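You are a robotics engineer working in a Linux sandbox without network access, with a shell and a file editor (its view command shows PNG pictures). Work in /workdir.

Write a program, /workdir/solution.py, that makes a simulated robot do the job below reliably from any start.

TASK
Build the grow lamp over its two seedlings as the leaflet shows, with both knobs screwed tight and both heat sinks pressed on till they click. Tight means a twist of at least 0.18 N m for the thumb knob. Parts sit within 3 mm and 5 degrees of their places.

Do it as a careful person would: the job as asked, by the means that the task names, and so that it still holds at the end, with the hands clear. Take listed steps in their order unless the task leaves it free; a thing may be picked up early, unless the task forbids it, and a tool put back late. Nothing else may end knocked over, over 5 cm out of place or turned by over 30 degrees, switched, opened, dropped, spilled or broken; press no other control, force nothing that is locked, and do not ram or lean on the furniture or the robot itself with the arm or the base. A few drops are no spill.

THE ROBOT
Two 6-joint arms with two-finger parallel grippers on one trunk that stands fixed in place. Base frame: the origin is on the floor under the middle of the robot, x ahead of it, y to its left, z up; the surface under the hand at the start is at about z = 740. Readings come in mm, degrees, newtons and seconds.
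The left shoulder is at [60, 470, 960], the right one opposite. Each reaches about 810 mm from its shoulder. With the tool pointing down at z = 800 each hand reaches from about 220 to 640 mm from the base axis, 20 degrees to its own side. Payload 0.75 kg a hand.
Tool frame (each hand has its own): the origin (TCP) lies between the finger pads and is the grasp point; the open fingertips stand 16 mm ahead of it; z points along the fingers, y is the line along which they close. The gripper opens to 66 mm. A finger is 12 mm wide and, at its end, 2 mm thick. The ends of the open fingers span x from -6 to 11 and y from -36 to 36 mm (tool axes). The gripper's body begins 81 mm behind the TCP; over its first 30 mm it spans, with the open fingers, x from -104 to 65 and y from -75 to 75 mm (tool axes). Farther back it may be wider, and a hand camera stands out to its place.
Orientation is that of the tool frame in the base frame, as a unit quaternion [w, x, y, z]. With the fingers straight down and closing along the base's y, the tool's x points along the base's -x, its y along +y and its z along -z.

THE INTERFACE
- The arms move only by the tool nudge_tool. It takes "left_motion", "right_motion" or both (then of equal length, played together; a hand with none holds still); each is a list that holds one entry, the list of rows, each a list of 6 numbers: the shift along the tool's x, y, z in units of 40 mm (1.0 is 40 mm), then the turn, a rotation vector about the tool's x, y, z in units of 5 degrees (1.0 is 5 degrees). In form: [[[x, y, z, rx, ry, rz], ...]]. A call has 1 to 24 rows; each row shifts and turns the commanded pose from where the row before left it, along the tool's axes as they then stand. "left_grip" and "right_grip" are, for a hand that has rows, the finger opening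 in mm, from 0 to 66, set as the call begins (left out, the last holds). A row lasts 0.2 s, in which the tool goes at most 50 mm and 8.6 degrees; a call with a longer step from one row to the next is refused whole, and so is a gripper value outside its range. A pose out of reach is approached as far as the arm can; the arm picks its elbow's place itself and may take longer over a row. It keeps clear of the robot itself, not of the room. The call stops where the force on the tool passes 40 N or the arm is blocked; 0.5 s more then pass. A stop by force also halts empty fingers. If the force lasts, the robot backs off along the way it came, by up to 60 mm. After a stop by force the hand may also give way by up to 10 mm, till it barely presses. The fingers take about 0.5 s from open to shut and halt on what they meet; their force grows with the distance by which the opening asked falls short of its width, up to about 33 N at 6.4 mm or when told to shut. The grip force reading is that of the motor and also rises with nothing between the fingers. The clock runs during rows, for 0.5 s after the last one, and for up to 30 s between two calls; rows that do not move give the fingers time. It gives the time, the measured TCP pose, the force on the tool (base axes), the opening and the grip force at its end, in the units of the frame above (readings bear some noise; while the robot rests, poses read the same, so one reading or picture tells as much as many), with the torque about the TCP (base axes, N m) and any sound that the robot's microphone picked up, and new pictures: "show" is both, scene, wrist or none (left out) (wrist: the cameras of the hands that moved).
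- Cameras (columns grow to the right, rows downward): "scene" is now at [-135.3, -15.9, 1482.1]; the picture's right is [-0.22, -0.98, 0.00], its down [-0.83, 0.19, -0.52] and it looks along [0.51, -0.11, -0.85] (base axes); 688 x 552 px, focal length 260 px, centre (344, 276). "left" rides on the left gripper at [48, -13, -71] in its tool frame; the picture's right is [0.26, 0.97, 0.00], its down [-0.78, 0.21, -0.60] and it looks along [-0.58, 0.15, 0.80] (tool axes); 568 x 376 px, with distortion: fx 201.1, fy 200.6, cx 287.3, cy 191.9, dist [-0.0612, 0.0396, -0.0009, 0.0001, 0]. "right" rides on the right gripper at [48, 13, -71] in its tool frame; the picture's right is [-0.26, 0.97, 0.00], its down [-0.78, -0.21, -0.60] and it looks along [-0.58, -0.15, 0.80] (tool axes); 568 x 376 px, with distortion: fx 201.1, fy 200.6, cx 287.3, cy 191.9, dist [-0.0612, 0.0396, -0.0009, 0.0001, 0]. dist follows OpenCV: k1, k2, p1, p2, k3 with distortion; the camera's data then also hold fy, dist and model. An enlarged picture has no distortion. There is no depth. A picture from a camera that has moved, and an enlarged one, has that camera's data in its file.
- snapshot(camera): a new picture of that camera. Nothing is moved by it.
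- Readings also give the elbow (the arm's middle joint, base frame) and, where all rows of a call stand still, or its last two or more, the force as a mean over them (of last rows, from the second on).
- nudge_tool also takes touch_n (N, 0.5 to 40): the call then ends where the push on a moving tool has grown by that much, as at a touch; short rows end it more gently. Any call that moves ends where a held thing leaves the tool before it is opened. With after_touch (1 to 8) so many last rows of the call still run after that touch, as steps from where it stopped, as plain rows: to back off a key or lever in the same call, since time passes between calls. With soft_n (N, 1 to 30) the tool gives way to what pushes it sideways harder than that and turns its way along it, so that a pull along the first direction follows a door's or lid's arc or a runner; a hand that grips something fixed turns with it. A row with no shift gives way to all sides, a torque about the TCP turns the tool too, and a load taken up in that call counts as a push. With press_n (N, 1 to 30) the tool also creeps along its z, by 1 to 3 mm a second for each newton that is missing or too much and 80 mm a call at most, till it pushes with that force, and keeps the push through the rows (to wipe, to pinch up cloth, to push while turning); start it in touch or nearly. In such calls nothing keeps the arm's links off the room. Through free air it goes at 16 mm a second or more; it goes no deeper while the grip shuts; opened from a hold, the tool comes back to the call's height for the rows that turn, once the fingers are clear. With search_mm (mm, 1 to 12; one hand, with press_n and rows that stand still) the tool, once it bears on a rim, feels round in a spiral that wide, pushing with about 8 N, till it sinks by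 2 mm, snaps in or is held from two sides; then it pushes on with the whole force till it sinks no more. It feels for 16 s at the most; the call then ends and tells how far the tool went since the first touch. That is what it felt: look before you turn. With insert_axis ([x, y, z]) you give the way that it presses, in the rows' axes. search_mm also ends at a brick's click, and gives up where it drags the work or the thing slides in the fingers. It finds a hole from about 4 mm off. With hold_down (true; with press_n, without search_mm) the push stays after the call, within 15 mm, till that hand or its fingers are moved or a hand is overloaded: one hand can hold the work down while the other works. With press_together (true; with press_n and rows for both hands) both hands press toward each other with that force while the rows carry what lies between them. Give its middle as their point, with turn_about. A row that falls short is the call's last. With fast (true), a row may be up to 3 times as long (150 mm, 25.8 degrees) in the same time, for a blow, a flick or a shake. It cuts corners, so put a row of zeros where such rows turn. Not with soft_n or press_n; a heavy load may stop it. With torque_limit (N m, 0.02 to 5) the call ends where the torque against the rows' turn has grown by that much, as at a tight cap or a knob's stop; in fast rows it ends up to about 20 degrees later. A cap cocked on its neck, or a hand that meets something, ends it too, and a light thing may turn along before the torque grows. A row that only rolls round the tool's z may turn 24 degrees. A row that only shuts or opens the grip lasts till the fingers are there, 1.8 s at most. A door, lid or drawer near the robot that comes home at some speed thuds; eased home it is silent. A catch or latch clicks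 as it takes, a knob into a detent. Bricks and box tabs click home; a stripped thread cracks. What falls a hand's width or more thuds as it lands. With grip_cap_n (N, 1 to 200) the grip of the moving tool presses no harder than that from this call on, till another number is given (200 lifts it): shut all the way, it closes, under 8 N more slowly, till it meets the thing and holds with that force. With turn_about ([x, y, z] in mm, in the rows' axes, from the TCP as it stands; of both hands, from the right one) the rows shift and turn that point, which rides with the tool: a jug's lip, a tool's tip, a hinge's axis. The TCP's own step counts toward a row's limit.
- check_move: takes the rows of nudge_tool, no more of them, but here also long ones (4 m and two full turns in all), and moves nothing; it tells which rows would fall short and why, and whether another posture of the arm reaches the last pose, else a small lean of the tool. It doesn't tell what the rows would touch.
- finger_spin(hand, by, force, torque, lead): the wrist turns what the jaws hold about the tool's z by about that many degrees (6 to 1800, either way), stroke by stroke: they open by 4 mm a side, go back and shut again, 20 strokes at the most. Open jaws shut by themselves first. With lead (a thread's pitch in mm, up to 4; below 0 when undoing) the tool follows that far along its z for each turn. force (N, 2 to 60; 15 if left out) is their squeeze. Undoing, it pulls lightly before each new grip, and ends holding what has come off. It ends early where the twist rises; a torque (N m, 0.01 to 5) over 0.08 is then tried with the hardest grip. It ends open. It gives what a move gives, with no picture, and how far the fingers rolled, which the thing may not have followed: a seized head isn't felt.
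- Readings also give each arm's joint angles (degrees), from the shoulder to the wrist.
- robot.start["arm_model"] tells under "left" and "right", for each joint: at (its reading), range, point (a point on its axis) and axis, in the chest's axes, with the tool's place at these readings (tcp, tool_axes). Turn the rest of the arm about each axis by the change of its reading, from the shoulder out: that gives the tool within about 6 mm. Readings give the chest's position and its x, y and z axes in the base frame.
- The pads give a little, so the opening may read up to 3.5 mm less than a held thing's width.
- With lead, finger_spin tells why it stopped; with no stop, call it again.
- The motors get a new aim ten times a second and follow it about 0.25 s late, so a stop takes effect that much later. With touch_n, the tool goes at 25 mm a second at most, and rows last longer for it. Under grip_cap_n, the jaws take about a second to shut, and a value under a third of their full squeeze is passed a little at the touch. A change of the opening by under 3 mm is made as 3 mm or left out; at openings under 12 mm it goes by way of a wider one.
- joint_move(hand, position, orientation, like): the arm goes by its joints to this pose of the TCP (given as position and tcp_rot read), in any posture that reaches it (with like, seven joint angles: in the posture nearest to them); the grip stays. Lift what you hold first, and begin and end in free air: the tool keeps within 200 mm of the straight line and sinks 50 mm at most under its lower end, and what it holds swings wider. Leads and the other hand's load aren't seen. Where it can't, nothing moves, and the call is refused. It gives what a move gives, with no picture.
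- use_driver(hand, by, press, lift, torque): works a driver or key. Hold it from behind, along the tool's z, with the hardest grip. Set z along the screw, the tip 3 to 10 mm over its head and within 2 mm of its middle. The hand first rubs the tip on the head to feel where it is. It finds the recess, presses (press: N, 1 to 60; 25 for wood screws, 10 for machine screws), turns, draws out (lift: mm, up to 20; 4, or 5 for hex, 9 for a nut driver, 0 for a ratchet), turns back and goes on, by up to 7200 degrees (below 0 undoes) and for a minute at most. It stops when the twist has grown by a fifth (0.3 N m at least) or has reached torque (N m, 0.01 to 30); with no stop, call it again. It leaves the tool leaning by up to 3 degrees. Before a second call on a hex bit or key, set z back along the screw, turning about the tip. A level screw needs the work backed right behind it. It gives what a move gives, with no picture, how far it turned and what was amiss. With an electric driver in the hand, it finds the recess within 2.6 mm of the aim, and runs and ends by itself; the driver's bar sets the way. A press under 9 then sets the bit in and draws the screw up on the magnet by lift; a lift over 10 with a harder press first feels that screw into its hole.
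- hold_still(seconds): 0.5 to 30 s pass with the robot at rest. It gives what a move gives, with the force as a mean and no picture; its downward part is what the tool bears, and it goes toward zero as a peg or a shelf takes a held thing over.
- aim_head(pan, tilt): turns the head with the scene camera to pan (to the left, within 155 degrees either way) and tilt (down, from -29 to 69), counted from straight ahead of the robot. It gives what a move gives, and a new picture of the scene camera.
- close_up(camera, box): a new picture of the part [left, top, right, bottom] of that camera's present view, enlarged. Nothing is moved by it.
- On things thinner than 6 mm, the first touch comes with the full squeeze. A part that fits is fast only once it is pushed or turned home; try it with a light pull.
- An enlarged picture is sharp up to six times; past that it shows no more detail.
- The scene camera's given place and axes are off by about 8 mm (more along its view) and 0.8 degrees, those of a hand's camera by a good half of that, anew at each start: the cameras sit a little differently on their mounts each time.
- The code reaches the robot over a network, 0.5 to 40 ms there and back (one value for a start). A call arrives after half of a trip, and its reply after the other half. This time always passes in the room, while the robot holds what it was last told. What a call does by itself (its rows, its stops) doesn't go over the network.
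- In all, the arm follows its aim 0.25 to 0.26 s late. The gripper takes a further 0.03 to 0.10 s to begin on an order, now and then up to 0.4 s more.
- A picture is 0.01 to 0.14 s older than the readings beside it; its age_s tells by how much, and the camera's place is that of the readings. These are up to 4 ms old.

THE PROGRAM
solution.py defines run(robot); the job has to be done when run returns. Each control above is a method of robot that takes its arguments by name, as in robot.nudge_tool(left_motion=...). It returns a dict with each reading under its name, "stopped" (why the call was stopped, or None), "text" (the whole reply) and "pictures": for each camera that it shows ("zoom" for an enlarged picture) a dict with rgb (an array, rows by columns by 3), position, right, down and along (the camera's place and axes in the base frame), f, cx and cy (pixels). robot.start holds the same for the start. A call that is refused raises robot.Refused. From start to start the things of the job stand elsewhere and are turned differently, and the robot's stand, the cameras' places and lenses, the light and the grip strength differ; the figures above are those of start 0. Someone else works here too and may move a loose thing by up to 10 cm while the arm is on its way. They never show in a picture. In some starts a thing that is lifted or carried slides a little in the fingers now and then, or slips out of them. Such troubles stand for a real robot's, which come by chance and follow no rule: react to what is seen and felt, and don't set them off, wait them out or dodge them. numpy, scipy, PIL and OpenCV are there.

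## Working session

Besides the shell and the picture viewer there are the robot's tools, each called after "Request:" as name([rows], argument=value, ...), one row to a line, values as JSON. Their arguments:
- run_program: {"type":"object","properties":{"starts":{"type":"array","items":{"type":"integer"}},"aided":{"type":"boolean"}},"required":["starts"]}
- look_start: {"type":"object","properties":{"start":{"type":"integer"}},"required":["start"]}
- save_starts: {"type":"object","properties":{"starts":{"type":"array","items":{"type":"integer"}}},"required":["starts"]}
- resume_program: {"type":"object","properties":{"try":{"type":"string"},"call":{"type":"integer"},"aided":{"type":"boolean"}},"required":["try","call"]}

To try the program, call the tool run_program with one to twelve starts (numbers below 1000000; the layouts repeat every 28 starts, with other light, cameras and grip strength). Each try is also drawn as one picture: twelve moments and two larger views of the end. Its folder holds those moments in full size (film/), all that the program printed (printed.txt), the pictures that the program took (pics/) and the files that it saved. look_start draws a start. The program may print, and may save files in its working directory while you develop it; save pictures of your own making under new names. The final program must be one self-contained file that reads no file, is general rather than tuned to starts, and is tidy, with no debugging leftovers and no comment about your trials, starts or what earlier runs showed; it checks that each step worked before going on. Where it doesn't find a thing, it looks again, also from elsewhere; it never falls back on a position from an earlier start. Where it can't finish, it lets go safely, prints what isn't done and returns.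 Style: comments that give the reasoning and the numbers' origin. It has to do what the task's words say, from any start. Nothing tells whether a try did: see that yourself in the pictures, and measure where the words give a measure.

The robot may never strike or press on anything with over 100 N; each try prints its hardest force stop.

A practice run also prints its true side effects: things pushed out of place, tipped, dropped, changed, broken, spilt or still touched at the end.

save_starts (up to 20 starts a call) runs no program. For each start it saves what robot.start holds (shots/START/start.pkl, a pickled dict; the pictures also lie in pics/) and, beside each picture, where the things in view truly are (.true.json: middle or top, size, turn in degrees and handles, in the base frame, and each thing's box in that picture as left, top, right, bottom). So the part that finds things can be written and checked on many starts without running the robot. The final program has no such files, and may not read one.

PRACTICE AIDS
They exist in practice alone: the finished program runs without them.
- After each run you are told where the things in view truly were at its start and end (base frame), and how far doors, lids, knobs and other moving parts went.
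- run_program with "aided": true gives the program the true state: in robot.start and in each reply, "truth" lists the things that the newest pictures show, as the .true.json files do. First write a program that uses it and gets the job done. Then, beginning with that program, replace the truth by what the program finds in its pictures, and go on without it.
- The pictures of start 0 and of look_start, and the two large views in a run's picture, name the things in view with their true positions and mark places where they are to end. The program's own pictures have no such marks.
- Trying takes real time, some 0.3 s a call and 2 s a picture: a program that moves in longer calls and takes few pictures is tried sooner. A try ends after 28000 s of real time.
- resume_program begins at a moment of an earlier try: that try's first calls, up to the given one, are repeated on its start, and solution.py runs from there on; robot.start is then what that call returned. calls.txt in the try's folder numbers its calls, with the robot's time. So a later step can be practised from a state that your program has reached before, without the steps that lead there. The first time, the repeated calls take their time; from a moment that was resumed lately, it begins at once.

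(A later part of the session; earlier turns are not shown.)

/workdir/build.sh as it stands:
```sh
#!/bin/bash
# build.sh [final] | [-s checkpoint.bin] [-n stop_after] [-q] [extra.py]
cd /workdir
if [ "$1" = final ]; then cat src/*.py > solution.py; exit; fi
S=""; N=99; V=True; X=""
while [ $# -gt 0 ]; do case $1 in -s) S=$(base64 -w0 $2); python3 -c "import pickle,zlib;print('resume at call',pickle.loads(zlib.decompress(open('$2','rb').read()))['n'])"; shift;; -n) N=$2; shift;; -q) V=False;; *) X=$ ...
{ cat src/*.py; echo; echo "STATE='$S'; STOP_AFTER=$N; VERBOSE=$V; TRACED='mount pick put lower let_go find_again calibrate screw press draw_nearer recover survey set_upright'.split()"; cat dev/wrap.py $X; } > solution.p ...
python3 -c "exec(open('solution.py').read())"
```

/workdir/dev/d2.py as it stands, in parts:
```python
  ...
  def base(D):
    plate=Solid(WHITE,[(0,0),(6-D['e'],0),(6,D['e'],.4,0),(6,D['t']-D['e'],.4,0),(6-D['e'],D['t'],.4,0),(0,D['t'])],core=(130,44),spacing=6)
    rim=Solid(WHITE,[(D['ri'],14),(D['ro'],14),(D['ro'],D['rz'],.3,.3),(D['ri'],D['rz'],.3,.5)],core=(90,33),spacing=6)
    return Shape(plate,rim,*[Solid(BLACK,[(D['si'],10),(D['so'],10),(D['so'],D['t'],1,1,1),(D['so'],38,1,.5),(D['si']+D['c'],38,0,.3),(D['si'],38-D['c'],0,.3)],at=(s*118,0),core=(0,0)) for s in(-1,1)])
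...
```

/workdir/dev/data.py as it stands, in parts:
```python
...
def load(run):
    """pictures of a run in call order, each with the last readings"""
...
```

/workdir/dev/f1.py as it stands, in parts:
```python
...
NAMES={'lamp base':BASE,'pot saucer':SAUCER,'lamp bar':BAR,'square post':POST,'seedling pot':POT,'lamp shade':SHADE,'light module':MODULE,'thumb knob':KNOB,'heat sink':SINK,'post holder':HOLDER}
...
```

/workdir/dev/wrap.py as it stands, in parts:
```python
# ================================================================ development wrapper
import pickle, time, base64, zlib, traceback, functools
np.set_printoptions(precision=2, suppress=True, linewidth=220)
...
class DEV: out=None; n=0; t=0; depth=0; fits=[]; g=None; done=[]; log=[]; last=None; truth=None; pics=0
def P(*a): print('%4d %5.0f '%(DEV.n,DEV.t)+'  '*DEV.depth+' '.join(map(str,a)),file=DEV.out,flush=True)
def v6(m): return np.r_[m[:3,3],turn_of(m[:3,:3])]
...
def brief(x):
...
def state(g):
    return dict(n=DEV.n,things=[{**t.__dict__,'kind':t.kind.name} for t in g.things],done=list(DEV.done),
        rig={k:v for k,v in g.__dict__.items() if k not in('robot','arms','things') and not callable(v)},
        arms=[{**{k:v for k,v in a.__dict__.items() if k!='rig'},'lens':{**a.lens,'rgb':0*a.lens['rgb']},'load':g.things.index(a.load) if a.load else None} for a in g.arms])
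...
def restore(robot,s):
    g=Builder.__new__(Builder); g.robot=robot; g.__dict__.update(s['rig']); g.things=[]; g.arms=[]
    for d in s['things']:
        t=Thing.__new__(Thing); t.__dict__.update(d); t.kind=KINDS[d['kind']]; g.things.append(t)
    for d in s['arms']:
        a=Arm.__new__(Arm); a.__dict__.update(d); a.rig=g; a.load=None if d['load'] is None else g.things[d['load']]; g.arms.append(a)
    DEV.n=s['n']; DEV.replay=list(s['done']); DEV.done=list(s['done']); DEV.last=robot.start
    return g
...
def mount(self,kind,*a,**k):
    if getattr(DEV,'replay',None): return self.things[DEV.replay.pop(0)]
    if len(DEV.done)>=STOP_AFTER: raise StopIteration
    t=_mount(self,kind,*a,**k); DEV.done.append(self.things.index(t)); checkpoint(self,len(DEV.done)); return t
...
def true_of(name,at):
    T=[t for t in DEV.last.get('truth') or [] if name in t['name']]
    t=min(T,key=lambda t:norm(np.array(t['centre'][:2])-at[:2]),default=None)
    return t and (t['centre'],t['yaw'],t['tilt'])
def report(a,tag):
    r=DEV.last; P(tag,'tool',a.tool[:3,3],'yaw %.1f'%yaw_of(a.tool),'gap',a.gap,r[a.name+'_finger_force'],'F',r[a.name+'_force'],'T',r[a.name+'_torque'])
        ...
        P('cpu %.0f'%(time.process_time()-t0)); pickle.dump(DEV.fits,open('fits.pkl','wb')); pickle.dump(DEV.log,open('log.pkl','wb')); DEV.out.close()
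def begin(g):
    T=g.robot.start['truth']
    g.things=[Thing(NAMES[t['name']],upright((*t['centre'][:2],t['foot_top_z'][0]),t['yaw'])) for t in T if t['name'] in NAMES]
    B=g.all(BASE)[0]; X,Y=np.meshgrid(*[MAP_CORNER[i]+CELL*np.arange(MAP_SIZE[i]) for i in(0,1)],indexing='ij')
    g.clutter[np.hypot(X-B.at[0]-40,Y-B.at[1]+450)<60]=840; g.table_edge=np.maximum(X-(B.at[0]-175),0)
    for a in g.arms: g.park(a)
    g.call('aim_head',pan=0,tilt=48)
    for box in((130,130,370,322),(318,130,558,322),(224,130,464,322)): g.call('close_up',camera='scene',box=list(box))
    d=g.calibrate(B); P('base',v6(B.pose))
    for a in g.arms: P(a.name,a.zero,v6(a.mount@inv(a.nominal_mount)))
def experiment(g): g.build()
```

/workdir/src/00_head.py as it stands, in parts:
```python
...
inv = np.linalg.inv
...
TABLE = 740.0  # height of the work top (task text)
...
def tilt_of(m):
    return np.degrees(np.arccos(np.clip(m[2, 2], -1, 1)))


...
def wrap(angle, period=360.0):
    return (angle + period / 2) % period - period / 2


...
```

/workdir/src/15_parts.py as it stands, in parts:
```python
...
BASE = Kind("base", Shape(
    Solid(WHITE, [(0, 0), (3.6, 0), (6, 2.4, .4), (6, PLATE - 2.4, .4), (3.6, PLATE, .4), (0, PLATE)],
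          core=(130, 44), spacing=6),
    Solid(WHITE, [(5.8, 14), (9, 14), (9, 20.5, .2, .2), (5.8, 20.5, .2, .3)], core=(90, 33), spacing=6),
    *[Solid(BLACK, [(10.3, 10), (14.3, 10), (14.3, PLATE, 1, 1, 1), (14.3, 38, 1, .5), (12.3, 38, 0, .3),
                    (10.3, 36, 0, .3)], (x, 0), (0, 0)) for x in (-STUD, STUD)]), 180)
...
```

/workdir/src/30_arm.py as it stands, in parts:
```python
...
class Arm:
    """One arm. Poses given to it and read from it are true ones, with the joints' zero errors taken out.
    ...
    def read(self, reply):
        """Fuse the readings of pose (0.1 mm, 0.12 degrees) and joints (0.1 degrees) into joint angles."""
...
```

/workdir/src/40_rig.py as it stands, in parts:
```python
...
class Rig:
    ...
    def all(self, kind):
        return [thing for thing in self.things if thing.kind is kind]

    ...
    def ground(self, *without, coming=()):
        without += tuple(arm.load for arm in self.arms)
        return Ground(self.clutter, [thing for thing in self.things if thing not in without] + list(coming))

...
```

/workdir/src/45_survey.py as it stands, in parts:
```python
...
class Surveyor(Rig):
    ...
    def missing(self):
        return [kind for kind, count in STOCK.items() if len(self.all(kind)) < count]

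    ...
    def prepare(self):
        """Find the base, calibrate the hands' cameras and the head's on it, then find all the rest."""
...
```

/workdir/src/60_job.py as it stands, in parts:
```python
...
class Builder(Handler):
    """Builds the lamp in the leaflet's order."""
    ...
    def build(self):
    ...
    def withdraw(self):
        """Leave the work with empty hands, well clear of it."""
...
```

```bash
cd /workdir && python3 - <<'EOF'
s=open('dev/wrap.py').read()
s=s.replace("""rig={k:v for k,v in g.__dict__.items() if k not in('robot','arms','things') and not callable(v)},""","""rig={k:v for k,v in g.__dict__.items() if k not in('robot','arms','things','base') and not callable(v)},""")
s=s.replace("""    DEV.n=s['n']; DEV.replay""","""    g.base=g.all(BASE)[0]; DEV.n=s['n']; DEV.replay""")
a=s.index('def begin(g):'); b=s.index('def experiment(g)')
s=s[:a]+'''def begin(g):
    g.prepare(); P('base',v6(g.base.pose))
    for a in g.arms: P(a.name,a.zero,v6(a.mount@inv(a.nominal_mount)))
    cv2.imwrite('clutter.png',np.dstack([g.clutter-TABLE,g.ground().tops-TABLE,60*g.table]).clip(0,255).astype(np.uint8)[::-1,::-1])
_take=Builder.take_stock
def take_stock(self,outlook):
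    old=list(self.things); _take(self,outlook); DEV.pics+=1; v=outlook.view
    pickle.dump(dict(rgb=cv2.imencode('.png',v.rgb)[1],blocked=cv2.imencode('.png',v.blocked)[1],f=v.f,middle=v.middle,camera=v.camera,things=[(t.kind.name,t.pose,t.fitted,t in old) for t in self.things]),open('stock_%d.pkl'%DEV.pics,'wb'))
    P('stock#%d'%DEV.pics,'gone',brief([t for t in old if t not in self.things]),'new',brief([t for t in self.things if t not in old]),'missing',brief(self.missing()))
Builder.take_stock=take_stock
_sits=Builder.sits
def sits(self,arm,thing,place):
    r=_sits(self,arm,thing,place); miss=inv(place.pose)@thing.pose
    P('  miss',miss[:3,3],'tilt %.1f'%tilt_of(miss),'true',true_of(next(k for k,v in NAMES.items() if v is thing.kind),thing.at)); return r
Builder.sits=sits
_follow=Arm.follow
def follow(self,path,pace=30.,free=True,rest=0,**k):
    r=_follow(self,path,pace,free,rest,**k)
    if 'torque_limit' in k or sys._getframe(1).f_code.co_name=='press': report(self,'  %s'%k.get('torque_limit','push'))
    return r
Arm.follow=follow
def experiment(g):
    try: g.build()
    finally: g.withdraw(); P('doubts',g.doubts); print('doubts',g.doubts,'fitted',sum(t.fitted for t in g.things))
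'''
s=s.replace('import pickle, time,','import sys, pickle, time,')
open('dev/wrap.py','w').write(s)
b=open('build.sh').read()
b=b.replace("mount pick put lower let_go find_again calibrate screw press draw_nearer recover survey set_upright","mount pick put lower let_go calibrate screw press drag make_room set_aside open_up recover survey find_lamp move_lamp forget")
open('build.sh','w').write(b)
EOF
./build.sh; cd dev; export OMP_NUM_THREADS=1; (nohup python3 f1.py 0 7 8 9 10 11 12 13 21 22 23 24 25 26 27 > /tmp/a.txt 2>&1 &)
```

```text
(no output)
```

Request:
run_program(starts=[0,2,3,5], aided=true)

```text
start 0: the program ran to its end; ended at 1693 s after 891 calls; force stops 6, the hardest at 40 N; side effects: none; picture: runs/019_start0/film.png
truly, at the start (base frame, mm): lamp base middle [445.0, -40.0, 759.0], turned -90.0 degrees; pot saucer middle [315.0, -71.0, 757.0], turned -102.0 degrees; lamp bar middle [556.0, -50.0, 747.0], turned -91.0 degrees; square post middle [537.0, 171.0, 832.0], turned -104.0 degrees; seedling pot middle [309.0, 104.0, 780.0], turned 62.0 degrees; lamp shade middle [663.0, -270.0, 762.0], turned -71.0 degrees; light module middle [365.0, 189.0, 749.0], turned 5.0 degrees; square post middle [601.0, 154.0, 832.0], turned -104.0 degrees; seedling pot middle [457.0, 178.0, 780.0], turned -167.0 degrees; lamp shade middle [366.0, -366.0, 762.0], turned 135.0 degrees; light module middle [293.0, -300.0, 749.0], turned 141.0 degrees; thumb knob middle [497.0, -312.0, 753.0], turned 81.0 degrees; heat sink middle [475.0, -232.0, 755.0], turned -110.0 degrees; thumb knob middle [558.0, -252.0, 753.0], turned 113.0 degrees; heat sink middle [340.0, -228.0, 755.0], turned 150.0 degrees; post holder middle [569.0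, 163.0, 754.0], turned -104.0 degrees
truly, at the end (base frame, mm): lamp base middle [445.0, -40.0, 759.0], turned -90.0 degrees; pot saucer middle [445.0, -40.0, 771.0], turned -90.0 degrees; lamp bar middle [445.0, -40.0, 901.0], turned -90.0 degrees; square post middle [445.0, 78.0, 836.0], turned 179.0 degrees; seedling pot middle [446.0, 11.0, 798.0], turned 63.0 degrees; lamp shade middle [445.0, 12.0, 904.0], turned -9.0 degrees; light module middle [445.0, 12.0, 928.0], turned 6.0 degrees; square post middle [445.0, -158.0, 836.0], turned 179.0 degrees; seedling pot middle [444.0, -93.0, 798.0], turned 178.0 degrees; lamp shade middle [445.0, -92.0, 904.0], turned 167.0 degrees; thumb knob middle [445.0, 78.0, 921.0], turned -123.0 degrees; heat sink middle [445.0, -92.0, 935.0], turned 93.0 degrees; thumb knob middle [445.0, -158.0, 921.0], turned -156.0 degrees; heat sink middle [445.0, 12.0, 935.0], turned 93.0 degrees; filter cartridge middle [325.0, -452.0, 756.0], turned 90.0 degrees; float keeper middle [315.0, -505.0, 747.0], turned 90.0 degrees
truly, parts that move: brown carton right bottom flap turns from 90 (shut) to 0 (open) degrees: -0 at the start, -0 to -0 on the way, -0 at the end; brown carton back bottom flap turns from 90 (shut) to 0 (open) degrees: 0 at the start, 0 to 0 on the way, 0 at the end
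Mishap: the heat sink is not seen where it was put
Mishap: no loose heat sink is to be seen
Mishap: no loose heat sink is to be seen
Mishap: no loose heat sink is to be seen
doubts ['a heat sink is in its place but not fast'] fitted 14
FAILED Trouble('no grip reaches the heat sink')

start 2: the program ran to its end; ended at 554 s after 377 calls; force stops 0; side effects: gl bar is still touched; picture: runs/019_start2/film.png
truly, at the start (base frame, mm): lamp base middle [439.0, -19.0, 759.0], turned -89.0 degrees; pot saucer middle [327.0, -31.0, 757.0], turned -88.0 degrees; lamp bar middle [574.0, -6.0, 747.0], turned -88.0 degrees; square post middle [523.0, 194.0, 832.0], turned -64.0 degrees; seedling pot middle [305.0, 125.0, 780.0], turned 47.0 degrees; lamp shade middle [559.0, -379.0, 762.0], turned -19.0 degrees; light module middle [337.0, 197.0, 749.0], turned 146.0 degrees; square post middle [583.0, 223.0, 832.0], turned -64.0 degrees; seedling pot middle [425.0, 212.0, 780.0], turned 4.0 degrees; lamp shade middle [331.0, -265.0, 762.0], turned -18.0 degrees; light module middle [319.0, -203.0, 749.0], turned 109.0 degrees; thumb knob middle [580.0, -311.0, 753.0], turned 6.0 degrees; heat sink middle [410.0, -212.0, 755.0], turned 25.0 degrees; thumb knob middle [556.0, -193.0, 753.0], turned -101.0 degrees; heat sink middle [442.0, -300.0, 755.0], turned -99.0 degrees; filter cartridge middle [325.0, -452.0, 756.0], turned 90.0 degrees
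truly, at the end (base frame, mm): lamp base middle [439.0, -19.0, 759.0], turned -89.0 degrees; pot saucer middle [439.0, -18.0, 771.0], turned -89.0 degrees; lamp bar middle [347.0, 481.0, 974.0], turned 0.0 degrees; square post middle [438.0, 97.0, 836.0], turned 1.0 degrees; seedling pot middle [438.0, 34.0, 798.0], turned 62.0 degrees; lamp shade middle [559.0, -379.0, 762.0], turned -19.0 degrees; light module middle [337.0, 197.0, 749.0], turned 146.0 degrees; square post middle [441.0, -137.0, 836.0], turned -179.0 degrees; seedling pot middle [439.0, -70.0, 798.0], turned -40.0 degrees; lamp shade middle [331.0, -265.0, 762.0], turned -18.0 degrees; light module middle [319.0, -203.0, 749.0], turned 109.0 degrees; thumb knob middle [580.0, -311.0, 753.0], turned 6.0 degrees; heat sink middle [297.0, 3.0, 755.0], turned 59.0 degrees; thumb knob middle [556.0, -193.0, 753.0], turned -101.0 degrees; heat sink middle [442.0, -300.0, 755.0], turned -99.0 degrees; filter cartridge middle [325.0, -452.0, 756.0], turned 90.0 degrees
truly, parts that move: brown carton right bottom flap turns from 90 (shut) to 0 (open) degrees: -0 at the start, -0 to -0 on the way, -0 at the end
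Mishap: the bar does not go in
Mishap: there is no room to set the bar down
Mishap: there is no room to set the bar down
Mishap: there is no room to set the bar down
Not done: getting the hands clear; there is no room to set the bar down
doubts [] fitted 6
FAILED Trouble('there is no room to set the bar down')

start 3: the program ran to its end; ended at 375 s after 297 calls; force stops 0; side effects: gl bar is still touched; picture: runs/019_start3/film.png
truly, at the start (base frame, mm): lamp base middle [437.0, 107.0, 759.0], turned -97.0 degrees; pot saucer middle [304.0, 140.0, 757.0], turned 83.0 degrees; lamp bar middle [571.0, 133.0, 747.0], turned -91.0 degrees; square post middle [426.0, 305.0, 832.0], turned -84.0 degrees; seedling pot middle [593.0, 385.0, 780.0], turned -64.0 degrees; lamp shade middle [551.0, -217.0, 762.0], turned 116.0 degrees; light module middle [279.0, 366.0, 749.0], turned 138.0 degrees; square post middle [492.0, 312.0, 832.0], turned -84.0 degrees; seedling pot middle [400.0, 389.0, 780.0], turned -90.0 degrees; lamp shade middle [321.0, -103.0, 762.0], turned -99.0 degrees; light module middle [284.0, -12.0, 749.0], turned -74.0 degrees; thumb knob middle [380.0, -106.0, 753.0], turned -6.0 degrees; heat sink middle [338.0, -180.0, 755.0], turned 169.0 degrees; thumb knob middle [448.0, -104.0, 753.0], turned -39.0 degrees; heat sink middle [565.0, -111.0, 755.0], turned -12.0 degrees; post holder middle [459.0, 309.0, 754.0], turned -84.0 degrees
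truly, at the end (base frame, mm): lamp base middle [437.0, 107.0, 759.0], turned -97.0 degrees; pot saucer middle [437.0, 106.0, 771.0], turned 83.0 degrees; lamp bar middle [251.0, 477.0, 1013.0], turned -1.0 degrees; square post middle [421.0, -10.0, 836.0], turned -98.0 degrees; seedling pot middle [444.0, 157.0, 798.0], turned -87.0 degrees; lamp shade middle [551.0, -217.0, 762.0], turned 116.0 degrees; light module middle [279.0, 366.0, 749.0], turned 138.0 degrees; square post middle [452.0, 224.0, 836.0], turned -98.0 degrees; seedling pot middle [431.0, 54.0, 798.0], turned -23.0 degrees; lamp shade middle [321.0, -103.0, 762.0], turned -99.0 degrees; light module middle [284.0, -12.0, 749.0], turned -74.0 degrees; thumb knob middle [380.0, -106.0, 753.0], turned -6.0 degrees; heat sink middle [338.0, -180.0, 755.0], turned 169.0 degrees; thumb knob middle [448.0, -104.0, 753.0], turned -39.0 degrees; heat sink middle [565.0, -111.0, 755.0], turned -12.0 degrees; float ring middle [315.0, -405.0, 747.0], turned 90.0 degrees
Mishap: the bar does not go in
Mishap: there is no room to set the bar down
Mishap: there is no room to set the bar down
Mishap: there is no room to set the bar down
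Not done: getting the hands clear; there is no room to set the bar down
doubts [] fitted 6
FAILED Trouble('there is no room to set the bar down')

start 5: the program ran to its end; ended at 572 s after 335 calls; force stops 0; side effects: none; picture: runs/019_start5/film.png
truly, at the start (base frame, mm): lamp base middle [435.0, -81.0, 759.0], turned -92.0 degrees; pot saucer middle [302.0, -116.0, 757.0], turned -95.0 degrees; lamp bar middle [571.0, -92.0, 747.0], turned -86.0 degrees; square post middle [457.0, 108.0, 832.0], turned -82.0 degrees; seedling pot middle [310.0, 194.0, 780.0], turned -42.0 degrees; lamp shade middle [649.0, -401.0, 762.0], turned 75.0 degrees; light module middle [509.0, 177.0, 749.0], turned 140.0 degrees; square post middle [522.0, 118.0, 832.0], turned -82.0 degrees; seedling pot middle [326.0, 55.0, 780.0], turned -122.0 degrees; lamp shade middle [471.0, -338.0, 762.0], turned 178.0 degrees; light module middle [295.0, -304.0, 749.0], turned -38.0 degrees; thumb knob middle [440.0, -404.0, 753.0], turned 28.0 degrees; heat sink middle [543.0, -421.0, 755.0], turned -162.0 degrees; thumb knob middle [347.0, -422.0, 753.0], turned 116.0 degrees; heat sink middle [368.0, -276.0, 755.0], turned -135.0 degrees; post holder middle [489.0, 113.0, 754.0], turned -82.0 degrees
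truly, at the end (base frame, mm): lamp base middle [435.0, -81.0, 759.0], turned -92.0 degrees; pot saucer middle [435.0, -81.0, 771.0], turned -92.0 degrees; lamp bar middle [308.0, -384.0, 747.0], turned -154.0 degrees; square post middle [439.0, 37.0, 836.0], turned -92.0 degrees; seedling pot middle [434.0, -132.0, 798.0], turned 30.0 degrees; lamp shade middle [649.0, -401.0, 762.0], turned 75.0 degrees; light module middle [509.0, 177.0, 749.0], turned 140.0 degrees; square post middle [431.0, -199.0, 836.0], turned -92.0 degrees; seedling pot middle [436.0, -29.0, 798.0], turned -143.0 degrees; lamp shade middle [471.0, -338.0, 762.0], turned 178.0 degrees; light module middle [295.0, -304.0, 749.0], turned -38.0 degrees; thumb knob middle [440.0, -404.0, 753.0], turned 28.0 degrees; heat sink middle [543.0, -421.0, 755.0], turned -162.0 degrees; thumb knob middle [360.0, -463.0, 753.0], turned 88.0 degrees; heat sink middle [368.0, -276.0, 755.0], turned -135.0 degrees; filter cartridge middle [325.0, -502.0, 756.0], turned 90.0 degrees
truly, parts that move: brown carton back bottom flap turns from 90 (shut) to 0 (open) degrees: 0 at the start, 0 to 0 on the way, 0 at the end
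Mishap: the bar slipped out of the fingers
Mishap: no loose bar is to be seen
Mishap: no loose bar is to be seen
Mishap: no grip reaches the bar
doubts [] fitted 6
FAILED Trouble('no grip reaches the bar')
```

```bash
cd /workdir; cat /tmp/a.txt; grep -n "mount heat" runs/019_start0/out.txt | head; awk '/mount heat/{f=1} f' runs/019_start0/out.txt | grep -v "line z\|settle" | cut -c1-200 | head -90
```

```text
 7 MISSING ['post holder'] sau:r0 pot:l20 pot:l0 pos:l5> pos:r0 pos:l20 bar:r20@90 kno:r0/50 kno:r0> kno:l0/50 sha:r0 sha:r35 mod:r0 mod:r20 sin:r0 sin:r25 | 357 calls 2932 rows 16s
 8 MISSING ['post holder'] sau:l5 pot:l15 pot:l0 mod:r0> pos:l0> pos:r0 pos:l5 bar:r35@60 kno:r0/50 kno:r5> kno:l0/50 sha:r10 sha:r40 mod:r10 mod:l5 sin:r10 sin:l25 | 374 calls 3036 rows 22s
 9 MISSING ['post holder'] sau:l0 pot:l5 pot:l0 mod:r0> pos:l30 pos:l0 bar:l30@60 kno:r30/105 kno:r0> kno:l0/50 sha:r35 sha:r30> sha:l0 mod:l15 mod:l0 sin:l20 sin:r15> sin:l10 | 442 calls 3531 rows 30s
10 sau:r0 pot:l25 pot:l5 pos:l0> pos:r0 pos:l10 bar:r10@60 kno:r0/50 kno:r0> kno:l0/50 sha:r0 sha:r35 mod:r0 mod:l10 sin:r0 sin:r25 | 362 calls 3030 rows 19s
11 MISSING ['post holder'] sau:r0 pot:l25 pot:l0 mod:l0> kno:l45> pos:l0> pos:r0 pos:l10 bar:l35@30 kno:r0/50 kno:l0/50 sha:r5 sha:r30 mod:r20 mod:l10 sin:r0 sin:r20 | 374 calls 3026 rows 24s
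12 sau:l0 pot:l15 pot:l15 pos:l45 pos:l5 bar:l20@115 kno:r20/105 kno:r25> kno:l0/50 sha:r30 sha:r15> sha:l10 mod:l20 mod:r0> mod:l0 sin:r30 sin:r0> sin:l0 | 445 calls 3585 rows 13s
13 MISSING ['post holder'] sau:r0 pot:l10 pot:r35 pos:l0> pos:r0 pos:l10 bar:r25@30 kno:r0/50 kno:r0> kno:l10/90 sha:r5 sha:r10 mod:r0 mod:r10 sin:r0 sin:r10 | 401 calls 3312 rows 14s
Mishap: no grip reaches the knob
21 MISSING ['post holder'] sau:r0 pot:l0 pot:l20 sin:r0> pos:l0> pos:r0 pos:l0 bar:l30@30 kno:r0/50 XXX | 194 calls 1573 rows 12s
22 MISSING ['post holder'] sau:l0 pot:l0 pot:l0 mod:r0> pos:l25 pos:l0 bar:l15@90 kno:r10/105 kno:r0> kno:l0/50 sha:r25 sha:r10> sha:l0 mod:r25 mod:r0> mod:l0 sin:l5 sin:l25 | 439 calls 3497 rows 20s
23 MISSING ['post holder'] sau:l0 pot:l10 pot:l0 kno:r0> pos:l35 pos:l0 bar:l25@115 kno:r0/50 kno:r0> kno:l0/50 sha:r15 sha:r35 mod:r15 mod:l0 sin:r15 sin:r35 | 357 calls 2880 rows 18s
24 sau:l0 pot:l0 pot:l0 mod:l0> pos:l10 pos:l0 bar:l10 kno:r20/90 kno:r30> kno:l0/50 sha:r25 sha:r5> sha:l0 mod:l0 mod:l35 sin:l5 sin:r0> sin:l0 | 425 calls 3355 rows 19s
25 sau:r0 pot:r10 pos:l0> pot:l0> pot:r15 mod:r5> kno:r0> pos:r0 pos:l25 bar:r10@60 kno:r0/50 kno:r10/105 sha:r0 sha:r0 mod:r0 mod:r0 sin:r0 sin:r0 | 434 calls 3404 rows 25s
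26 sau:l0 pot:l0 pot:l0 sha:r0> pos:l15 pos:l0 bar:l15 kno:r15/101 kno:r25> kno:l0/50 sha:l20 sha:r0> sha:l0 mod:l0 mod:r25> mod:l0 sin:l5 sin:r0> sin:l0 | 462 calls 3673 rows 23s
27 MISSING ['post holder'] sau:r20 pot:r40 pot:l30 sha:r0> drag:r130 kno:r0> pos:l15> pos:r10 pos:l35 bar:r35 kno:r15/90 kno:r5> kno:l25/197 sha:r25 sha:r35 mod:r20 mod:l35 sin:r15 sin:r0> sin:r35 | 596 calls 4494 rows 27s
605: 632  1188 mount heat sink place[449  12 919] <bound method Builder.press of <<run_path>.Builder object at 0x7fb5675b4980>>
658: 676  1239 mount heat sink place[449 -94 919] <bound method Builder.press of <<run_path>.Builder object at 0x7fb5675b4980>>
 632  1188 mount heat sink place[449  12 919] <bound method Builder.press of <<run_path>.Builder object at 0x7fb5675b4980>>
 632  1188   plan heat sink[ 477 -233  740] place[449  12 919] -> (9.82,R,(105,25,0),place[449  12 919],(285,25,0))
 632  1188   plan heat sink[ 342 -229  740] place[449  12 919] -> (6.55,R,(150,20,0),place[449  12 919],(330,20,0))
 632  1188   pick R heat sink[ 342 -229  740] (150,20,0)
 634  1193     fit#109 heat sink 0.89 [ 342.29 -228.27  739.29] yaw -30.2 tilt 0.2 d [-0.4  0.5 -0.7  0.2  0.  -0.2]
 638  1200     grip (0, 200, 4) 46.0 33.4
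 639  1201   put R place[449  12 919] (330,20,0)
 641  1206     fit#110 heat sink 0.97 [469.27  -0.29 964.39] yaw -90.3 tilt 1.1 d [ 0.6 -0.5  0.4 -0.1 -0.   0.1]
 642  1206     fit#111 shade 0.85 [450.11  11.34 882.23] yaw 59.4 tilt 0.2 d [-0.2 -0.9  0.5  0.  -0.   0. ]
 642  1206     lower R place[450  11 919] [448.9   8.2 939.4]
 650  1214   press R place[450  11 919] (330,20,0)
 651  1215       push tool [447.19   7.67 939.93] yaw -120.9 gap 46.0 33.1 F [6.6, 9.2, 19.3] T [0.22, -0.21, 0.0]
 652  1216       push tool [445.88   7.2  939.86] yaw -120.7 gap 46.0 32.7 F [-6.8, -7.1, 12.1] T [0.34, -0.38, 0.0]
 653  1217       push tool [445.43   6.92 938.26] yaw -120.9 gap 46.0 32.8 F [-8.4, -8.4, 15.2] T [0.34, -0.33, -0.08]
 654  1218       push tool [446.41   6.72 938.15] yaw -120.7 gap 46.0 32.6 F [-9.9, -11.0, 20.2] T [0.26, -0.3, -0.09]
 655  1219       push tool [445.99   5.06 927.05] yaw -120.4 gap 45.8 32.0 F [-10.4, -8.9, 18.3] T [0.25, -0.36, -0.08]
 656  1220     !! nudge_tool stopped in row 2 (right hand): the force on the tool passed its limit at 40 N (the readings are from after the stop); the commanded pose is now the measured one []
 656  1220       push tool [448.51   5.69 926.83] yaw -120.6 gap 45.8 32.6 F [6.4, 7.5, 6.0] T [-0.32, 0.08, -0.02]
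 657  1221       push tool [448.72   5.75 926.74] yaw -121.2 gap 45.8 32.5 F [6.2, 5.9, 23.9] T [-0.36, 0.38, 0.1]
 658  1222       push tool [447.5    5.47 926.51] yaw -121.1 gap 45.8 32.0 F [-9.4, -12.0, 14.1] T [0.06, -0.22, -0.06]
 659  1223       push tool [447.49   5.57 926.41] yaw -121.0 gap 45.8 32.0 F [-9.5, -14.1, 18.2] T [0.07, -0.27, -0.03]
 660  1224       push tool [447.75   5.89 926.4 ] yaw -121.0 gap 45.8 31.8 F [-11.5, -16.0, 20.4] T [0.13, -0.31, -0.04]
 661  1225       push tool [447.95   5.99 926.3 ] yaw -121.0 gap 45.8 31.8 F [-4.2, -7.3, 31.5] T [-0.25, 0.02, -0.02]
 662  1226       push tool [447.74   5.89 926.3 ] yaw -121.0 gap 45.8 32.5 F [-13.3, -17.3, 26.3] T [0.07, -0.49, -0.07]
 663  1227       push tool [447.7    6.   926.29] yaw -120.9 gap 45.8 32.0 F [-15.1, -19.9, 30.7] T [0.12, -0.33, -0.03]
 664  1228     !! nudge_tool stopped in row 2 (right hand): the force on the tool passed its limit at 40 N (the readings are from after the stop); the commanded pose is now the measured one []
 664  1228       push tool [448.69   6.28 926.98] yaw -121.0 gap 45.8 31.9 F [10.8, 12.3, 8.4] T [-0.3, 0.12, 0.0]
 665  1229       push tool [446.05   5.36 927.43] yaw -121.2 gap 45.8 32.5 F [12.5, 13.1, 11.1] T [-0.37, 0.01, 0.06]
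 666  1230       push tool [447.2    5.68 926.81] yaw -121.0 gap 45.8 31.9 F [-8.7, -11.4, 14.2] T [-0.05, -0.29, -0.05]
 667  1230       push tool [447.58   5.77 926.7 ] yaw -121.0 gap 45.8 31.9 F [-7.8, -9.9, 19.2] T [-0.07, -0.17, -0.07]
 668  1231       push tool [448.03   6.27 926.7 ] yaw -120.9 gap 45.8 31.9 F [-11.7, -15.2, 21.3] T [0.01, -0.3, -0.1]
 669  1232       push tool [448.45   6.46 926.5 ] yaw -120.9 gap 45.8 31.4 F [-3.6, -6.3, 31.3] T [-0.24, -0.01, -0.05]
 670  1233       push tool [448.34   6.46 926.51] yaw -120.9 gap 45.8 31.7 F [-8.7, -13.6, 31.4] T [-0.09, -0.33, -0.06]
 671  1234       push tool [447.99   6.28 926.6 ] yaw -120.8 gap 45.8 31.7 F [-14.1, -17.7, 29.8] T [0.07, -0.45, 0.06]
 672  1235     !! nudge_tool stopped in row 2 (right hand): the force on the tool passed its limit at 40 N (the readings are from after the stop); the commanded pose is now the measured one []
 672  1235       push tool [448.39   6.37 926.79] yaw -120.8 gap 45.8 31.8 F [7.4, 8.1, 8.4] T [-0.27, 0.13, -0.02]
 672  1235   -> False
 672  1235   let_go R heat sink
 674  1237     grip (66.0,) 65.5 0.2
 676  1239     fit#112 heat sink 0.83 [450.19  11.36 918.89] yaw -87.6 tilt 0.3 d [-2.2  0.9 12.3  1.7  2.1  2.7]
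 676  1239   sits R heat sink[450  11 919] place[450  11 919] -> True
 676  1239     miss [ 0.13 -0.15 -0.34] tilt 0.3 true ([445.0, 12.0, 935.0], 93.0, 0)
 676  1239 CHECKPOINT 13 call 676
 676  1239 mount heat sink place[449 -94 919] <bound method Builder.press of <<run_path>.Builder object at 0x7fb5675b4980>>
 676  1239   plan heat sink[ 477 -233  740] place[449 -94 919] -> (9.79,R,(105,25,0),place[449 -94 919],(285,25,0))
 676  1239   pick R heat sink[ 477 -233  740] (105,25,0)
 679  1246     fit#113 heat sink 0.92 [ 476.2  -233.3   739.17] yaw 69.4 tilt 0.3 d [-0.7  0.4 -0.8  0.1 -0.2 -0.7]
 685  1254     grip (0, 200, 4) 46.0 32.5
 686  1256   put R place[449 -94 919] (285,25,0)
 689  1264     fit#114 heat sink 0.96 [474.99 -88.93 955.28] yaw -89.7 tilt 1.0 d [ 0.  -0.4  0.3 -0.3  0.3  1. ]
 690  1264     fit#115 shade 0.87 [449.85 -92.93 881.9 ] yaw 29.8 tilt 0.2 d [ 1.   0.4 -0.1 -0.1  0.1 -0. ]
 690  1264     lower R place[450 -93 919] [446.2 -94.3 939.2]
 697  1272   press R place[450 -93 919] (285,25,0)
 698  1273       push tool [445.67 -94.92 938.8 ] yaw -165.8 gap 46.0 33.1 F [5.1, 7.6, 20.1] T [0.33, -0.2, 0.05]
 699  1274       push tool [445.36 -95.12 938.69] yaw -165.8 gap 46.0 33.2 F [7.5, 12.3, 25.9] T [0.01, 0.02, -0.11]
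 700  1275       push tool [443.54 -95.46 938.01] yaw -165.6 gap 46.0 33.2 F [-1.8, 2.7, 21.5] T [0.38, -0.27, 0.01]
 701  1276       push tool [443.62 -95.44 937.83] yaw -165.4 gap 46.0 32.6 F [-6.9, -3.8, 21.9] T [0.55, -0.08, 0.11]
 702  1276       push tool [441.19 -96.05 926.98] yaw -165.6 gap 45.8 32.4 F [-6.4, -2.1, 19.9] T [0.73, -0.15, 0.1]
 703  1277       push tool [443.71 -95.74 926.75] yaw -165.5 gap 45.8 31.9 F [-6.1, -0.3, 35.6] T [0.42, 0.63, 0.17]
 704  1278     !! nudge_tool stopped in row 2 (right hand): the force on the tool passed its limit at 40 N (the readings are from after the stop); the commanded pose is now the measured one []
 704  1278       push tool [444.12 -95.63 927.05] yaw -165.5 gap 45.8 32.4 F [-2.2, -1.9, 3.9] T [0.25, 0.17, 0.07]
 705  1279       push tool [447.21 -95.5  927.39] yaw -165.3 gap 45.8 32.2 F [-0.1, 3.7, 25.1] T [0.22, 0.53, 0.11]
 706  1280       push tool [446.   -95.27 927.01] yaw -165.5 gap 45.8 32.0 F [-2.3, 1.3, 27.7] T [0.74, 0.2, 0.26]
 707  1281       push tool [444.78 -95.53 926.72] yaw -165.7 gap 45.5 31.8 F [-7.3, -5.2, 26.7] T [0.93, 0.12, 0.31]
 708  1282       push tool [444.66 -95.41 926.83] yaw -165.7 gap 45.5 32.2 F [-12.4, -10.9, 24.9] T [0.86, 0.09, 0.31]
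 709  1283       push tool [444.25 -95.57 926.74] yaw -165.8 gap 45.5 31.8 F [-10.6, -8.4, 27.9] T [0.75, 0.14, 0.12]
 710  1284       push tool [444.42 -95.56 926.73] yaw -165.8 gap 45.5 31.3 F [-13.2, -9.8, 30.1] T [0.99, 0.1, 0.26]
 711  1285       push tool [444.53 -95.54 926.74] yaw -166.0 gap 45.5 32.0 F [-13.5, -11.8, 33.4] T [1.06, 0.12, 0.23]
 712  1286     !! nudge_tool stopped in row 2 (right hand): the force on the tool passed its limit at 40 N (the readings are from after the stop); the commanded pose is now the measured one []
 712  1286       push tool [445.21 -95.42 927.25] yaw -166.0 gap 45.5 31.7 F [1.6, 2.1, 6.1] T [-0.01, 0.3, -0.01]
 713  1287       push tool [446.84 -95.51 927.21] yaw -165.9 gap 45.5 31.6 F [1.0, 5.8, 24.2] T [0.2, 0.49, 0.06]
 714  1288       push tool [445.01 -95.47 926.6 ] yaw -166.0 gap 45.5 31.9 F [-3.1, 0.5, 26.1] T [0.94, 0.18, 0.2]
 715  1288       push tool [444.8  -95.48 926.62] yaw -166.0 gap 45.5 32.3 F [-6.5, -3.0, 26.1] T [0.6, 0.21, 0.04]
 716  1289       push tool [444.45 -95.4  926.82] yaw -166.0 gap 45.5 32.2 F [-10.2, -7.7, 23.3] T [0.74, -0.09, 0.16]
 717  1290       push tool [444.95 -95.39 926.74] yaw -166.2 gap 45.5 32.0 F [-12.5, -10.9, 29.0] T [0.82, 0.01, 0.21]
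 718  1291       push tool [445.04 -95.37 926.74] yaw -166.3 gap 45.5 31.8 F [-12.7, -10.4, 30.1] T [0.93, 0.12, 0.21]
 719  1292       push tool [445.13 -95.37 926.64] yaw -166.3 gap 45.5 31.6 F [-13.6, -9.3, 36.1] T [1.06, 0.16, 0.2]
 720  1293     !! nudge_tool stopped in row 2 (right hand): the force on the tool passed its limit at 40 N (the readings are from after the stop); the commanded pose is now the measured one []
 720  1293       push tool [445.   -95.33 927.05] yaw -166.5 gap 45.5 32.1 F [-0.3, 1.8, 5.9] T [0.02, 0.31, 0.0]
 720  1293   -> False
 720  1293   let_go R heat sink
 722  1296     grip (66.0,) 65.5 0.1
 724  1298     fit#116 heat sink 0.25 [448.6  -94.05 910.65] yaw -94.4 tilt 1.2 d [-0.3  0.7  3.7  1.7 -0.1 -3.4]
 724  1298     forget heat sink[448 -94 907]
 724  1298     TROUBLE the heat sink is not seen where it was put
 724  1298   recover
 727  1302     grip (58.3,) 58.2 0.0
 728  1304     survey None
 737  1311       stock#4 gone () new () missing (heat sink)
 739  1320       fit#117 heat sink 0.32 [776.44  79.52 740.  ] yaw 8.5 tilt 0.0 d [ 8.9 17.  -0.   0.   0.   8.5]
```

```bash
cd /workdir && python3 - <<'EOF'
import pickle,re,collections,glob
for r in sorted(glob.glob('runs/019*')):
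    L=pickle.load(open(r+'/log.pkl','rb')); c=collections.defaultdict(list); keys=set()
    for i,(n,k,rep,_) in enumerate(L):
        keys|=set(rep)
        for l in rep.get('text','').split('\n'):
            if not re.match(r'(left_|right_|chest|head|time|truth)',l): c[re.sub(r'-?[\d.]+','#',l)[:200]].append(i+1)
    print(r,keys if r.endswith('0') else '')
    for l,v in c.items(): print('  ',len(v),v[:6],l)
EOF
grep -n "^ *[0-9]* *[0-9]* *\(screw\|0.15\|0.27\|!!\)" runs/019_start0/out.txt | cut -c1-230 | head -40
```

```text
runs/019_start0 {'text', '4.47 times; it has an f, cx and cy of its own', '4.53 times; it has an f, cx and cy of its own', '1.40 times; it has an f, cx and cy of its own', '1.93 times; it has an f, cx and cy of its own', '2.30 times; it has an f, cx and cy of its own', '2.33 times; it has an f, cx and cy of its own', '2.54 times; it has an f, cx and cy of its own', '2.75 times; it has an f, cx and cy of its own', '1.58 times; it has an f, cx and cy of its own', '1.76 times; it has an f, cx and cy of its own', 'right_joint angles', '2.45 times; it has an f, cx and cy of its own', 'stopped in row 4 (right hand)', '2.92 times; it has an f, cx and cy of its own', 'left_finger_force', '1.37 times; it has an f, cx and cy of its own', '3.26 times; it has an f, cx and cy of its own', '1.44 times; it has an f, cx and cy of its own', '2.32 times; it has an f, cx and cy of its own', '2.19 times; it has an f, cx and cy of its own', 'right_force', '3.33 times; it has an f, cx and cy of its own', '1.85 times; it has an f, cx and cy of its own', '1.71 times; it has an f, cx and cy of its own', 'right_tcp_rot', '4.26 times; it has an f, cx and cy of its own', '5.92 times; it has an f, cx and cy of its own', '1.99 times; it has an f, cx and cy of its own', '1.73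 times; it has an f, cx and cy of its own', 'head pan, tilt', "left joints allow a turn about the tool's z of", '1.35 times; it has an f, cx and cy of its own', 'right_mean force', 'stops so far', 'time', '3.72 times; it has an f, cx and cy of its own', '1.68 times; it has an f, cx and cy of its own', 'right_elbow', '1.72 times; it has an f, cx and cy of its own', '3.30 times; it has an f, cx and cy of its own', '1.70 times; it has an f, cx and cy of its own', '3.94 times; it has an f, cx and cy of its own', 'right_finger_force', '1.15 times; it has an f, cx and cy of its own', '3.05 times; it has an f, cx and cy of its own', '2.78 times; it has an f, cx and cy of its own', '3.22 times; it has an f, cx and cy of its own', '2.55 times; it has an f, cx and cy of its own', 'chest axes', '1.46 times; it has an f, cx and cy of its own', 'stopped in row 4 (left hand)', 'stopped in row 3 (right hand)', '5.76 times; it has an f, cx and cy of its own', '4.32 times; it has an f, cx and cy of its own', '3.68 times; it has an f, cx and cy of its own', 'stopped in row 6 (right hand)', '3.55 times; it has an f, cx and cy of its own', '2.65 times; it has an f, cx and cy of its own', '3.21 times; it has an f, cx and cy of its own', '1.61 times; it has an f, cx and cy of its own', '2.74 times; it has an f, cx and cy of its own', '2.98 times; it has an f, cx and cy of its own', '2.97 times; it has an f, cx and cy of its own', '2.52 times; it has an f, cx and cy of its own', '2.63 times; it has an f, cx and cy of its own', '5.82 times; it has an f, cx and cy of its own', '2.18 times; it has an f, cx and cy of its own', '3.10 times; it has an f, cx and cy of its own', '1.36 times; it has an f, cx and cy of its own', 'left_tcp_rot', 'left_mean force', 'left_joint angles', '3.13 times; it has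 an f, cx and cy of its own', '4.04 times; it has an f, cx and cy of its own', '2.01 times; it has an f, cx and cy of its own', '1.75 times; it has an f, cx and cy of its own', '1.28 times; it has an f, cx and cy of its own', '3.91 times; it has an f, cx and cy of its own', '2.68 times; it has an f, cx and cy of its own', '1.56 times; it has an f, cx and cy of its own', '3.38 times; it has an f, cx and cy of its own', '3.96 times; it has an f, cx and cy of its own', 'right_torque', 'right_finger_gap', '1.07 times; it has an f, cx and cy of its own', '2.77 times; it has an f, cx and cy of its own', 'heard', 'right_position', '2.00 times; it has an f, cx and cy of its own', '5.07 times; it has an f, cx and cy of its own', '1.43 times; it has an f, cx and cy of its own', '1.34 times; it has an f, cx and cy of its own', 'stopped', '2.60 times; it has an f, cx and cy of its own', 'stopped in row 3 (left hand)', '2.81 times; it has an f, cx and cy of its own', '3.23 times; it has an f, cx and cy of its own', "right joints allow a turn about the tool's z of", '0.98 times; it has an f, cx and cy of its own', '1.82 times; it has an f, cx and cy of its own', '1.31 times; it has an f, cx and cy of its own', '4.00 times; it has an f, cx and cy of its own', '2.61 times; it has an f, cx and cy of its own', '2.96 times; it has an f, cx and cy of its own', '1.77 times; it has an f, cx and cy of its own', '1.45 times; it has an f, cx and cy of its own', '3.87 times; it has an f, cx and cy of its own', '5.78 times; it has an f, cx and cy of its own', '2.28 times; it has an f, cx and cy of its own', 'stopped in row 2 (right hand)', '2.02 times; it has an f, cx and cy of its own', 'left_elbow', '3.16 times; it has an f, cx and cy of its own', 'left_force', '2.37 times; it has an f, cx and cy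 of its own', '2.76 times; it has an f, cx and cy of its own', '2.46 times; it has an f, cx and cy of its own', 'stopped in row 5 (left hand)', '2.36 times; it has an f, cx and cy of its own', '2.06 times; it has an f, cx and cy of its own', '2.70 times; it has an f, cx and cy of its own', '3.75 times; it has an f, cx and cy of its own', 'left_finger_gap', 'left_torque', 'left_position', 'chest position'}
   453 [1, 10, 12, 14, 16, 18] right joints allow a turn about the tool's z of: [#, #]
   260 [2, 25, 27, 29, 31, 33] left joints allow a turn about the tool's z of: [#, #]
   167 [4, 5, 6, 7, 8, 9] # times; it has an f, cx and cy of its own
   4 [300, 334, 364, 369] stopped in row # (left hand): the torque grew by the amount asked; the commanded pose is now the measured one
   6 [460, 472, 481, 490, 509, 513] stopped in row # (right hand): the torque grew by the amount asked; the commanded pose is now the measured one
   2 [653, 698] heard: snap
   167 [656, 657, 658, 659, 660, 661] stops so far: #, the hardest at # N
   6 [656, 664, 672, 704, 712, 720] stopped in row # (right hand): the force on the tool passed its limit at # N (the readings are from after the stop); the commanded pose is now the measured one
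runs/019_start2 
   83 [1, 10, 12, 14, 16, 18] right joints allow a turn about the tool's z of: [#, #]
   174 [2, 25, 27, 29, 31, 33] left joints allow a turn about the tool's z of: [#, #]
   107 [4, 5, 6, 7, 8, 9] # times; it has an f, cx and cy of its own
runs/019_start3 
   19 [1, 10, 12, 14, 16, 18] right joints allow a turn about the tool's z of: [#, #]
   128 [2, 25, 27, 29, 31, 33] left joints allow a turn about the tool's z of: [#, #]
   132 [4, 5, 6, 7, 8, 9] # times; it has an f, cx and cy of its own
runs/019_start5 
   136 [1, 10, 12, 14, 16, 18] right joints allow a turn about the tool's z of: [#, #]
   75 [2, 25, 27, 29, 31, 33] left joints allow a turn about the tool's z of: [#, #]
   113 [4, 5, 6, 7, 8, 9] # times; it has an f, cx and cy of its own
   1 [218] heard: thud
   1 [218] stopped in row # (right hand): the held thing left the tool; the commanded pose is now the measured one
307: 298   446   screw L place[449  77 909] (60,0,0)
309: 300   448     !! nudge_tool stopped in row 3 (left hand): the torque grew by the amount asked; the commanded pose is now the measured one []
310: 300   448       0.15 tool [449.17  80.53 943.81] yaw -121.2 gap 27.6 19.9 F [-4.9, 4.9, -4.5] T [-0.23, -0.24, -0.06]
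314: 307   465       0.27 tool [451.53  77.67 940.37] yaw -164.8 gap 27.6 24.3 F [-13.5, 13.8, -2.7] T [-0.09, -0.09, 0.09]
318: 312   481       0.15 tool [447.01  77.19 944.08] yaw -29.7 gap 27.6 18.8 F [-11.9, 13.2, 0.2] T [-0.14, -0.13, 0.02]
322: 317   501       0.15 tool [446.58  77.81 944.89] yaw -29.6 gap 27.6 19.2 F [-12.2, 13.6, 0.1] T [-0.23, -0.16, 0.05]
326: 322   518       0.15 tool [446.79  78.09 943.58] yaw -29.5 gap 27.6 19.5 F [-12.1, 12.5, 1.2] T [-0.26, -0.24, 0.02]
330: 328   539       0.15 tool [446.19  79.29 940.17] yaw -29.7 gap 27.6 19.4 F [-6.7, 7.7, -2.0] T [0.09, 0.04, 0.04]
334: 334   550     !! nudge_tool stopped in row 4 (left hand): the torque grew by the amount asked; the commanded pose is now the measured one []
335: 334   550       0.15 tool [450.56  80.85 942.3 ] yaw -121.4 gap 27.6 19.0 F [5.2, -5.4, 1.6] T [0.06, 0.04, -0.03]
339: 341   567       0.27 tool [453.14  77.67 939.88] yaw -164.5 gap 27.3 24.5 F [-11.8, 12.7, -4.7] T [-0.4, -0.33, 0.06]
343: 347   584       0.15 tool [446.69  79.1  939.79] yaw -29.5 gap 27.6 18.3 F [-10.5, 10.9, 0.3] T [-0.06, -0.21, 0.05]
347: 352   601       0.15 tool [446.99  78.4  940.58] yaw -29.6 gap 27.6 19.0 F [-5.7, 5.8, -0.4] T [0.1, -0.03, 0.08]
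351: 357   621       0.15 tool [447.19  77.91 939.98] yaw -29.1 gap 27.6 18.7 F [-8.6, 9.1, 0.7] T [0.15, -0.04, 0.05]
355: 364   640     !! nudge_tool stopped in row 5 (left hand): the torque grew by the amount asked; the commanded pose is now the measured one []
356: 364   640       0.15 tool [447.28  76.3  937.39] yaw 44.0 gap 27.8 18.3 F [-4.3, 3.2, -0.3] T [-0.18, -0.14, -0.26]
360: 369   648     !! nudge_tool stopped in row 3 (left hand): the torque grew by the amount asked; the commanded pose is now the measured one []
361: 369   648       0.27 tool [449.26  79.63 937.6 ] yaw -119.7 gap 27.6 24.9 F [-2.5, 1.8, 0.3] T [-0.03, -0.14, 0.01]
388: 400   689   screw R place[ 448 -160  908] (150,0,0)
390: 403   701       0.15 tool [ 447.83 -160.32  941.33] yaw 60.0 gap 27.6 20.3 F [-5.1, -3.7, 1.9] T [-0.09, 0.32, 0.02]
394: 409   720       0.15 tool [ 446.96 -160.1   938.96] yaw 60.5 gap 27.6 18.1 F [-5.4, -5.0, 0.4] T [-0.08, 0.11, 0.07]
398: 415   739       0.15 tool [ 446.94 -160.61  938.45] yaw 60.2 gap 27.6 18.9 F [-5.7, -5.5, -2.2] T [0.21, -0.02, 0.04]
402: 422   759       0.15 tool [ 446.83 -159.92  939.63] yaw 60.0 gap 27.6 18.3 F [-8.5, -7.3, 0.5] T [0.22, 0.04, 0.08]
406: 428   779       0.15 tool [ 446.94 -160.7   936.65] yaw 60.0 gap 27.6 18.0 F [-7.6, -5.8, -2.6] T [0.15, -0.23, 0.07]
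410: 434   798       0.15 tool [ 447.17 -159.8   937.15] yaw 60.0 gap 27.6 17.8 F [-8.8, -7.8, 0.1] T [0.25, -0.08, 0.06]
414: 441   817       0.15 tool [ 447.66 -159.43  933.93] yaw 60.1 gap 27.6 19.5 F [-10.2, -9.0, -5.4] T [0.03, -0.41, 0.09]
418: 446   837       0.15 tool [ 446.95 -160.02  935.32] yaw 60.6 gap 27.6 18.8 F [-3.2, -3.1, 1.6] T [-0.12, 0.38, 0.18]
422: 451   860       0.15 tool [ 446.85 -160.52  935.72] yaw 61.3 gap 27.6 18.8 F [-8.7, -8.6, -0.3] T [0.03, -0.16, 0.35]
426: 456   884       0.15 tool [ 447.16 -159.63  935.92] yaw 61.3 gap 27.6 18.3 F [-4.6, -4.4, -0.3] T [-0.25, 0.02, 0.29]
430: 460   892     !! nudge_tool stopped in row 3 (right hand): the torque grew by the amount asked; the commanded pose is now the measured one []
431: 460   892       0.15 tool [ 449.26 -160.52  935.54] yaw -31.7 gap 27.8 19.2 F [-0.9, -0.2, 0.1] T [0.02, -0.1, -0.26]
435: 467   910       0.27 tool [ 454.29 -168.08  936.5 ] yaw -75.0 gap 25.7 25.8 F [3.5, -2.7, 10.7] T [-0.32, 0.42, 0.34]
439: 472   918     !! nudge_tool stopped in row 3 (right hand): the torque grew by the amount asked; the commanded pose is now the measured one []
440: 472   918       0.15 tool [ 448.96 -159.73  935.15] yaw -30.7 gap 27.6 19.2 F [7.8, 5.9, 5.7] T [-0.21, 0.22, -0.12]
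444: 477   930       0.27 tool [ 449.37 -159.02  935.29] yaw -73.7 gap 27.3 24.0 F [-1.2, -1.3, 1.5] T [-0.06, 0.06, 0.46]
448: 481   937     !! nudge_tool stopped in row 4 (right hand): the torque grew by the amount asked; the commanded pose is now the measured one []
449: 481   937       0.15 tool [ 448.77 -159.71  935.65] yaw -32.2 gap 27.6 18.7 F [1.0, 3.0, 1.5] T [-0.14, -0.01, -0.26]
453: 486   954       0.27 tool [ 450.18 -158.45  936.6 ] yaw -73.7 gap 27.3 24.9 F [1.8, -0.3, 4.0] T [-0.13, 0.24, 0.32]
457: 490   961     !! nudge_tool stopped in row 3 (right hand): the torque grew by the amount asked; the commanded pose is now the measured one []
458: 490   961       0.15 tool [ 448.06 -158.92  934.86] yaw -30.6 gap 27.6 18.8 F [0.0, 1.0, -0.2] T [-0.03, -0.05, -0.13]
```

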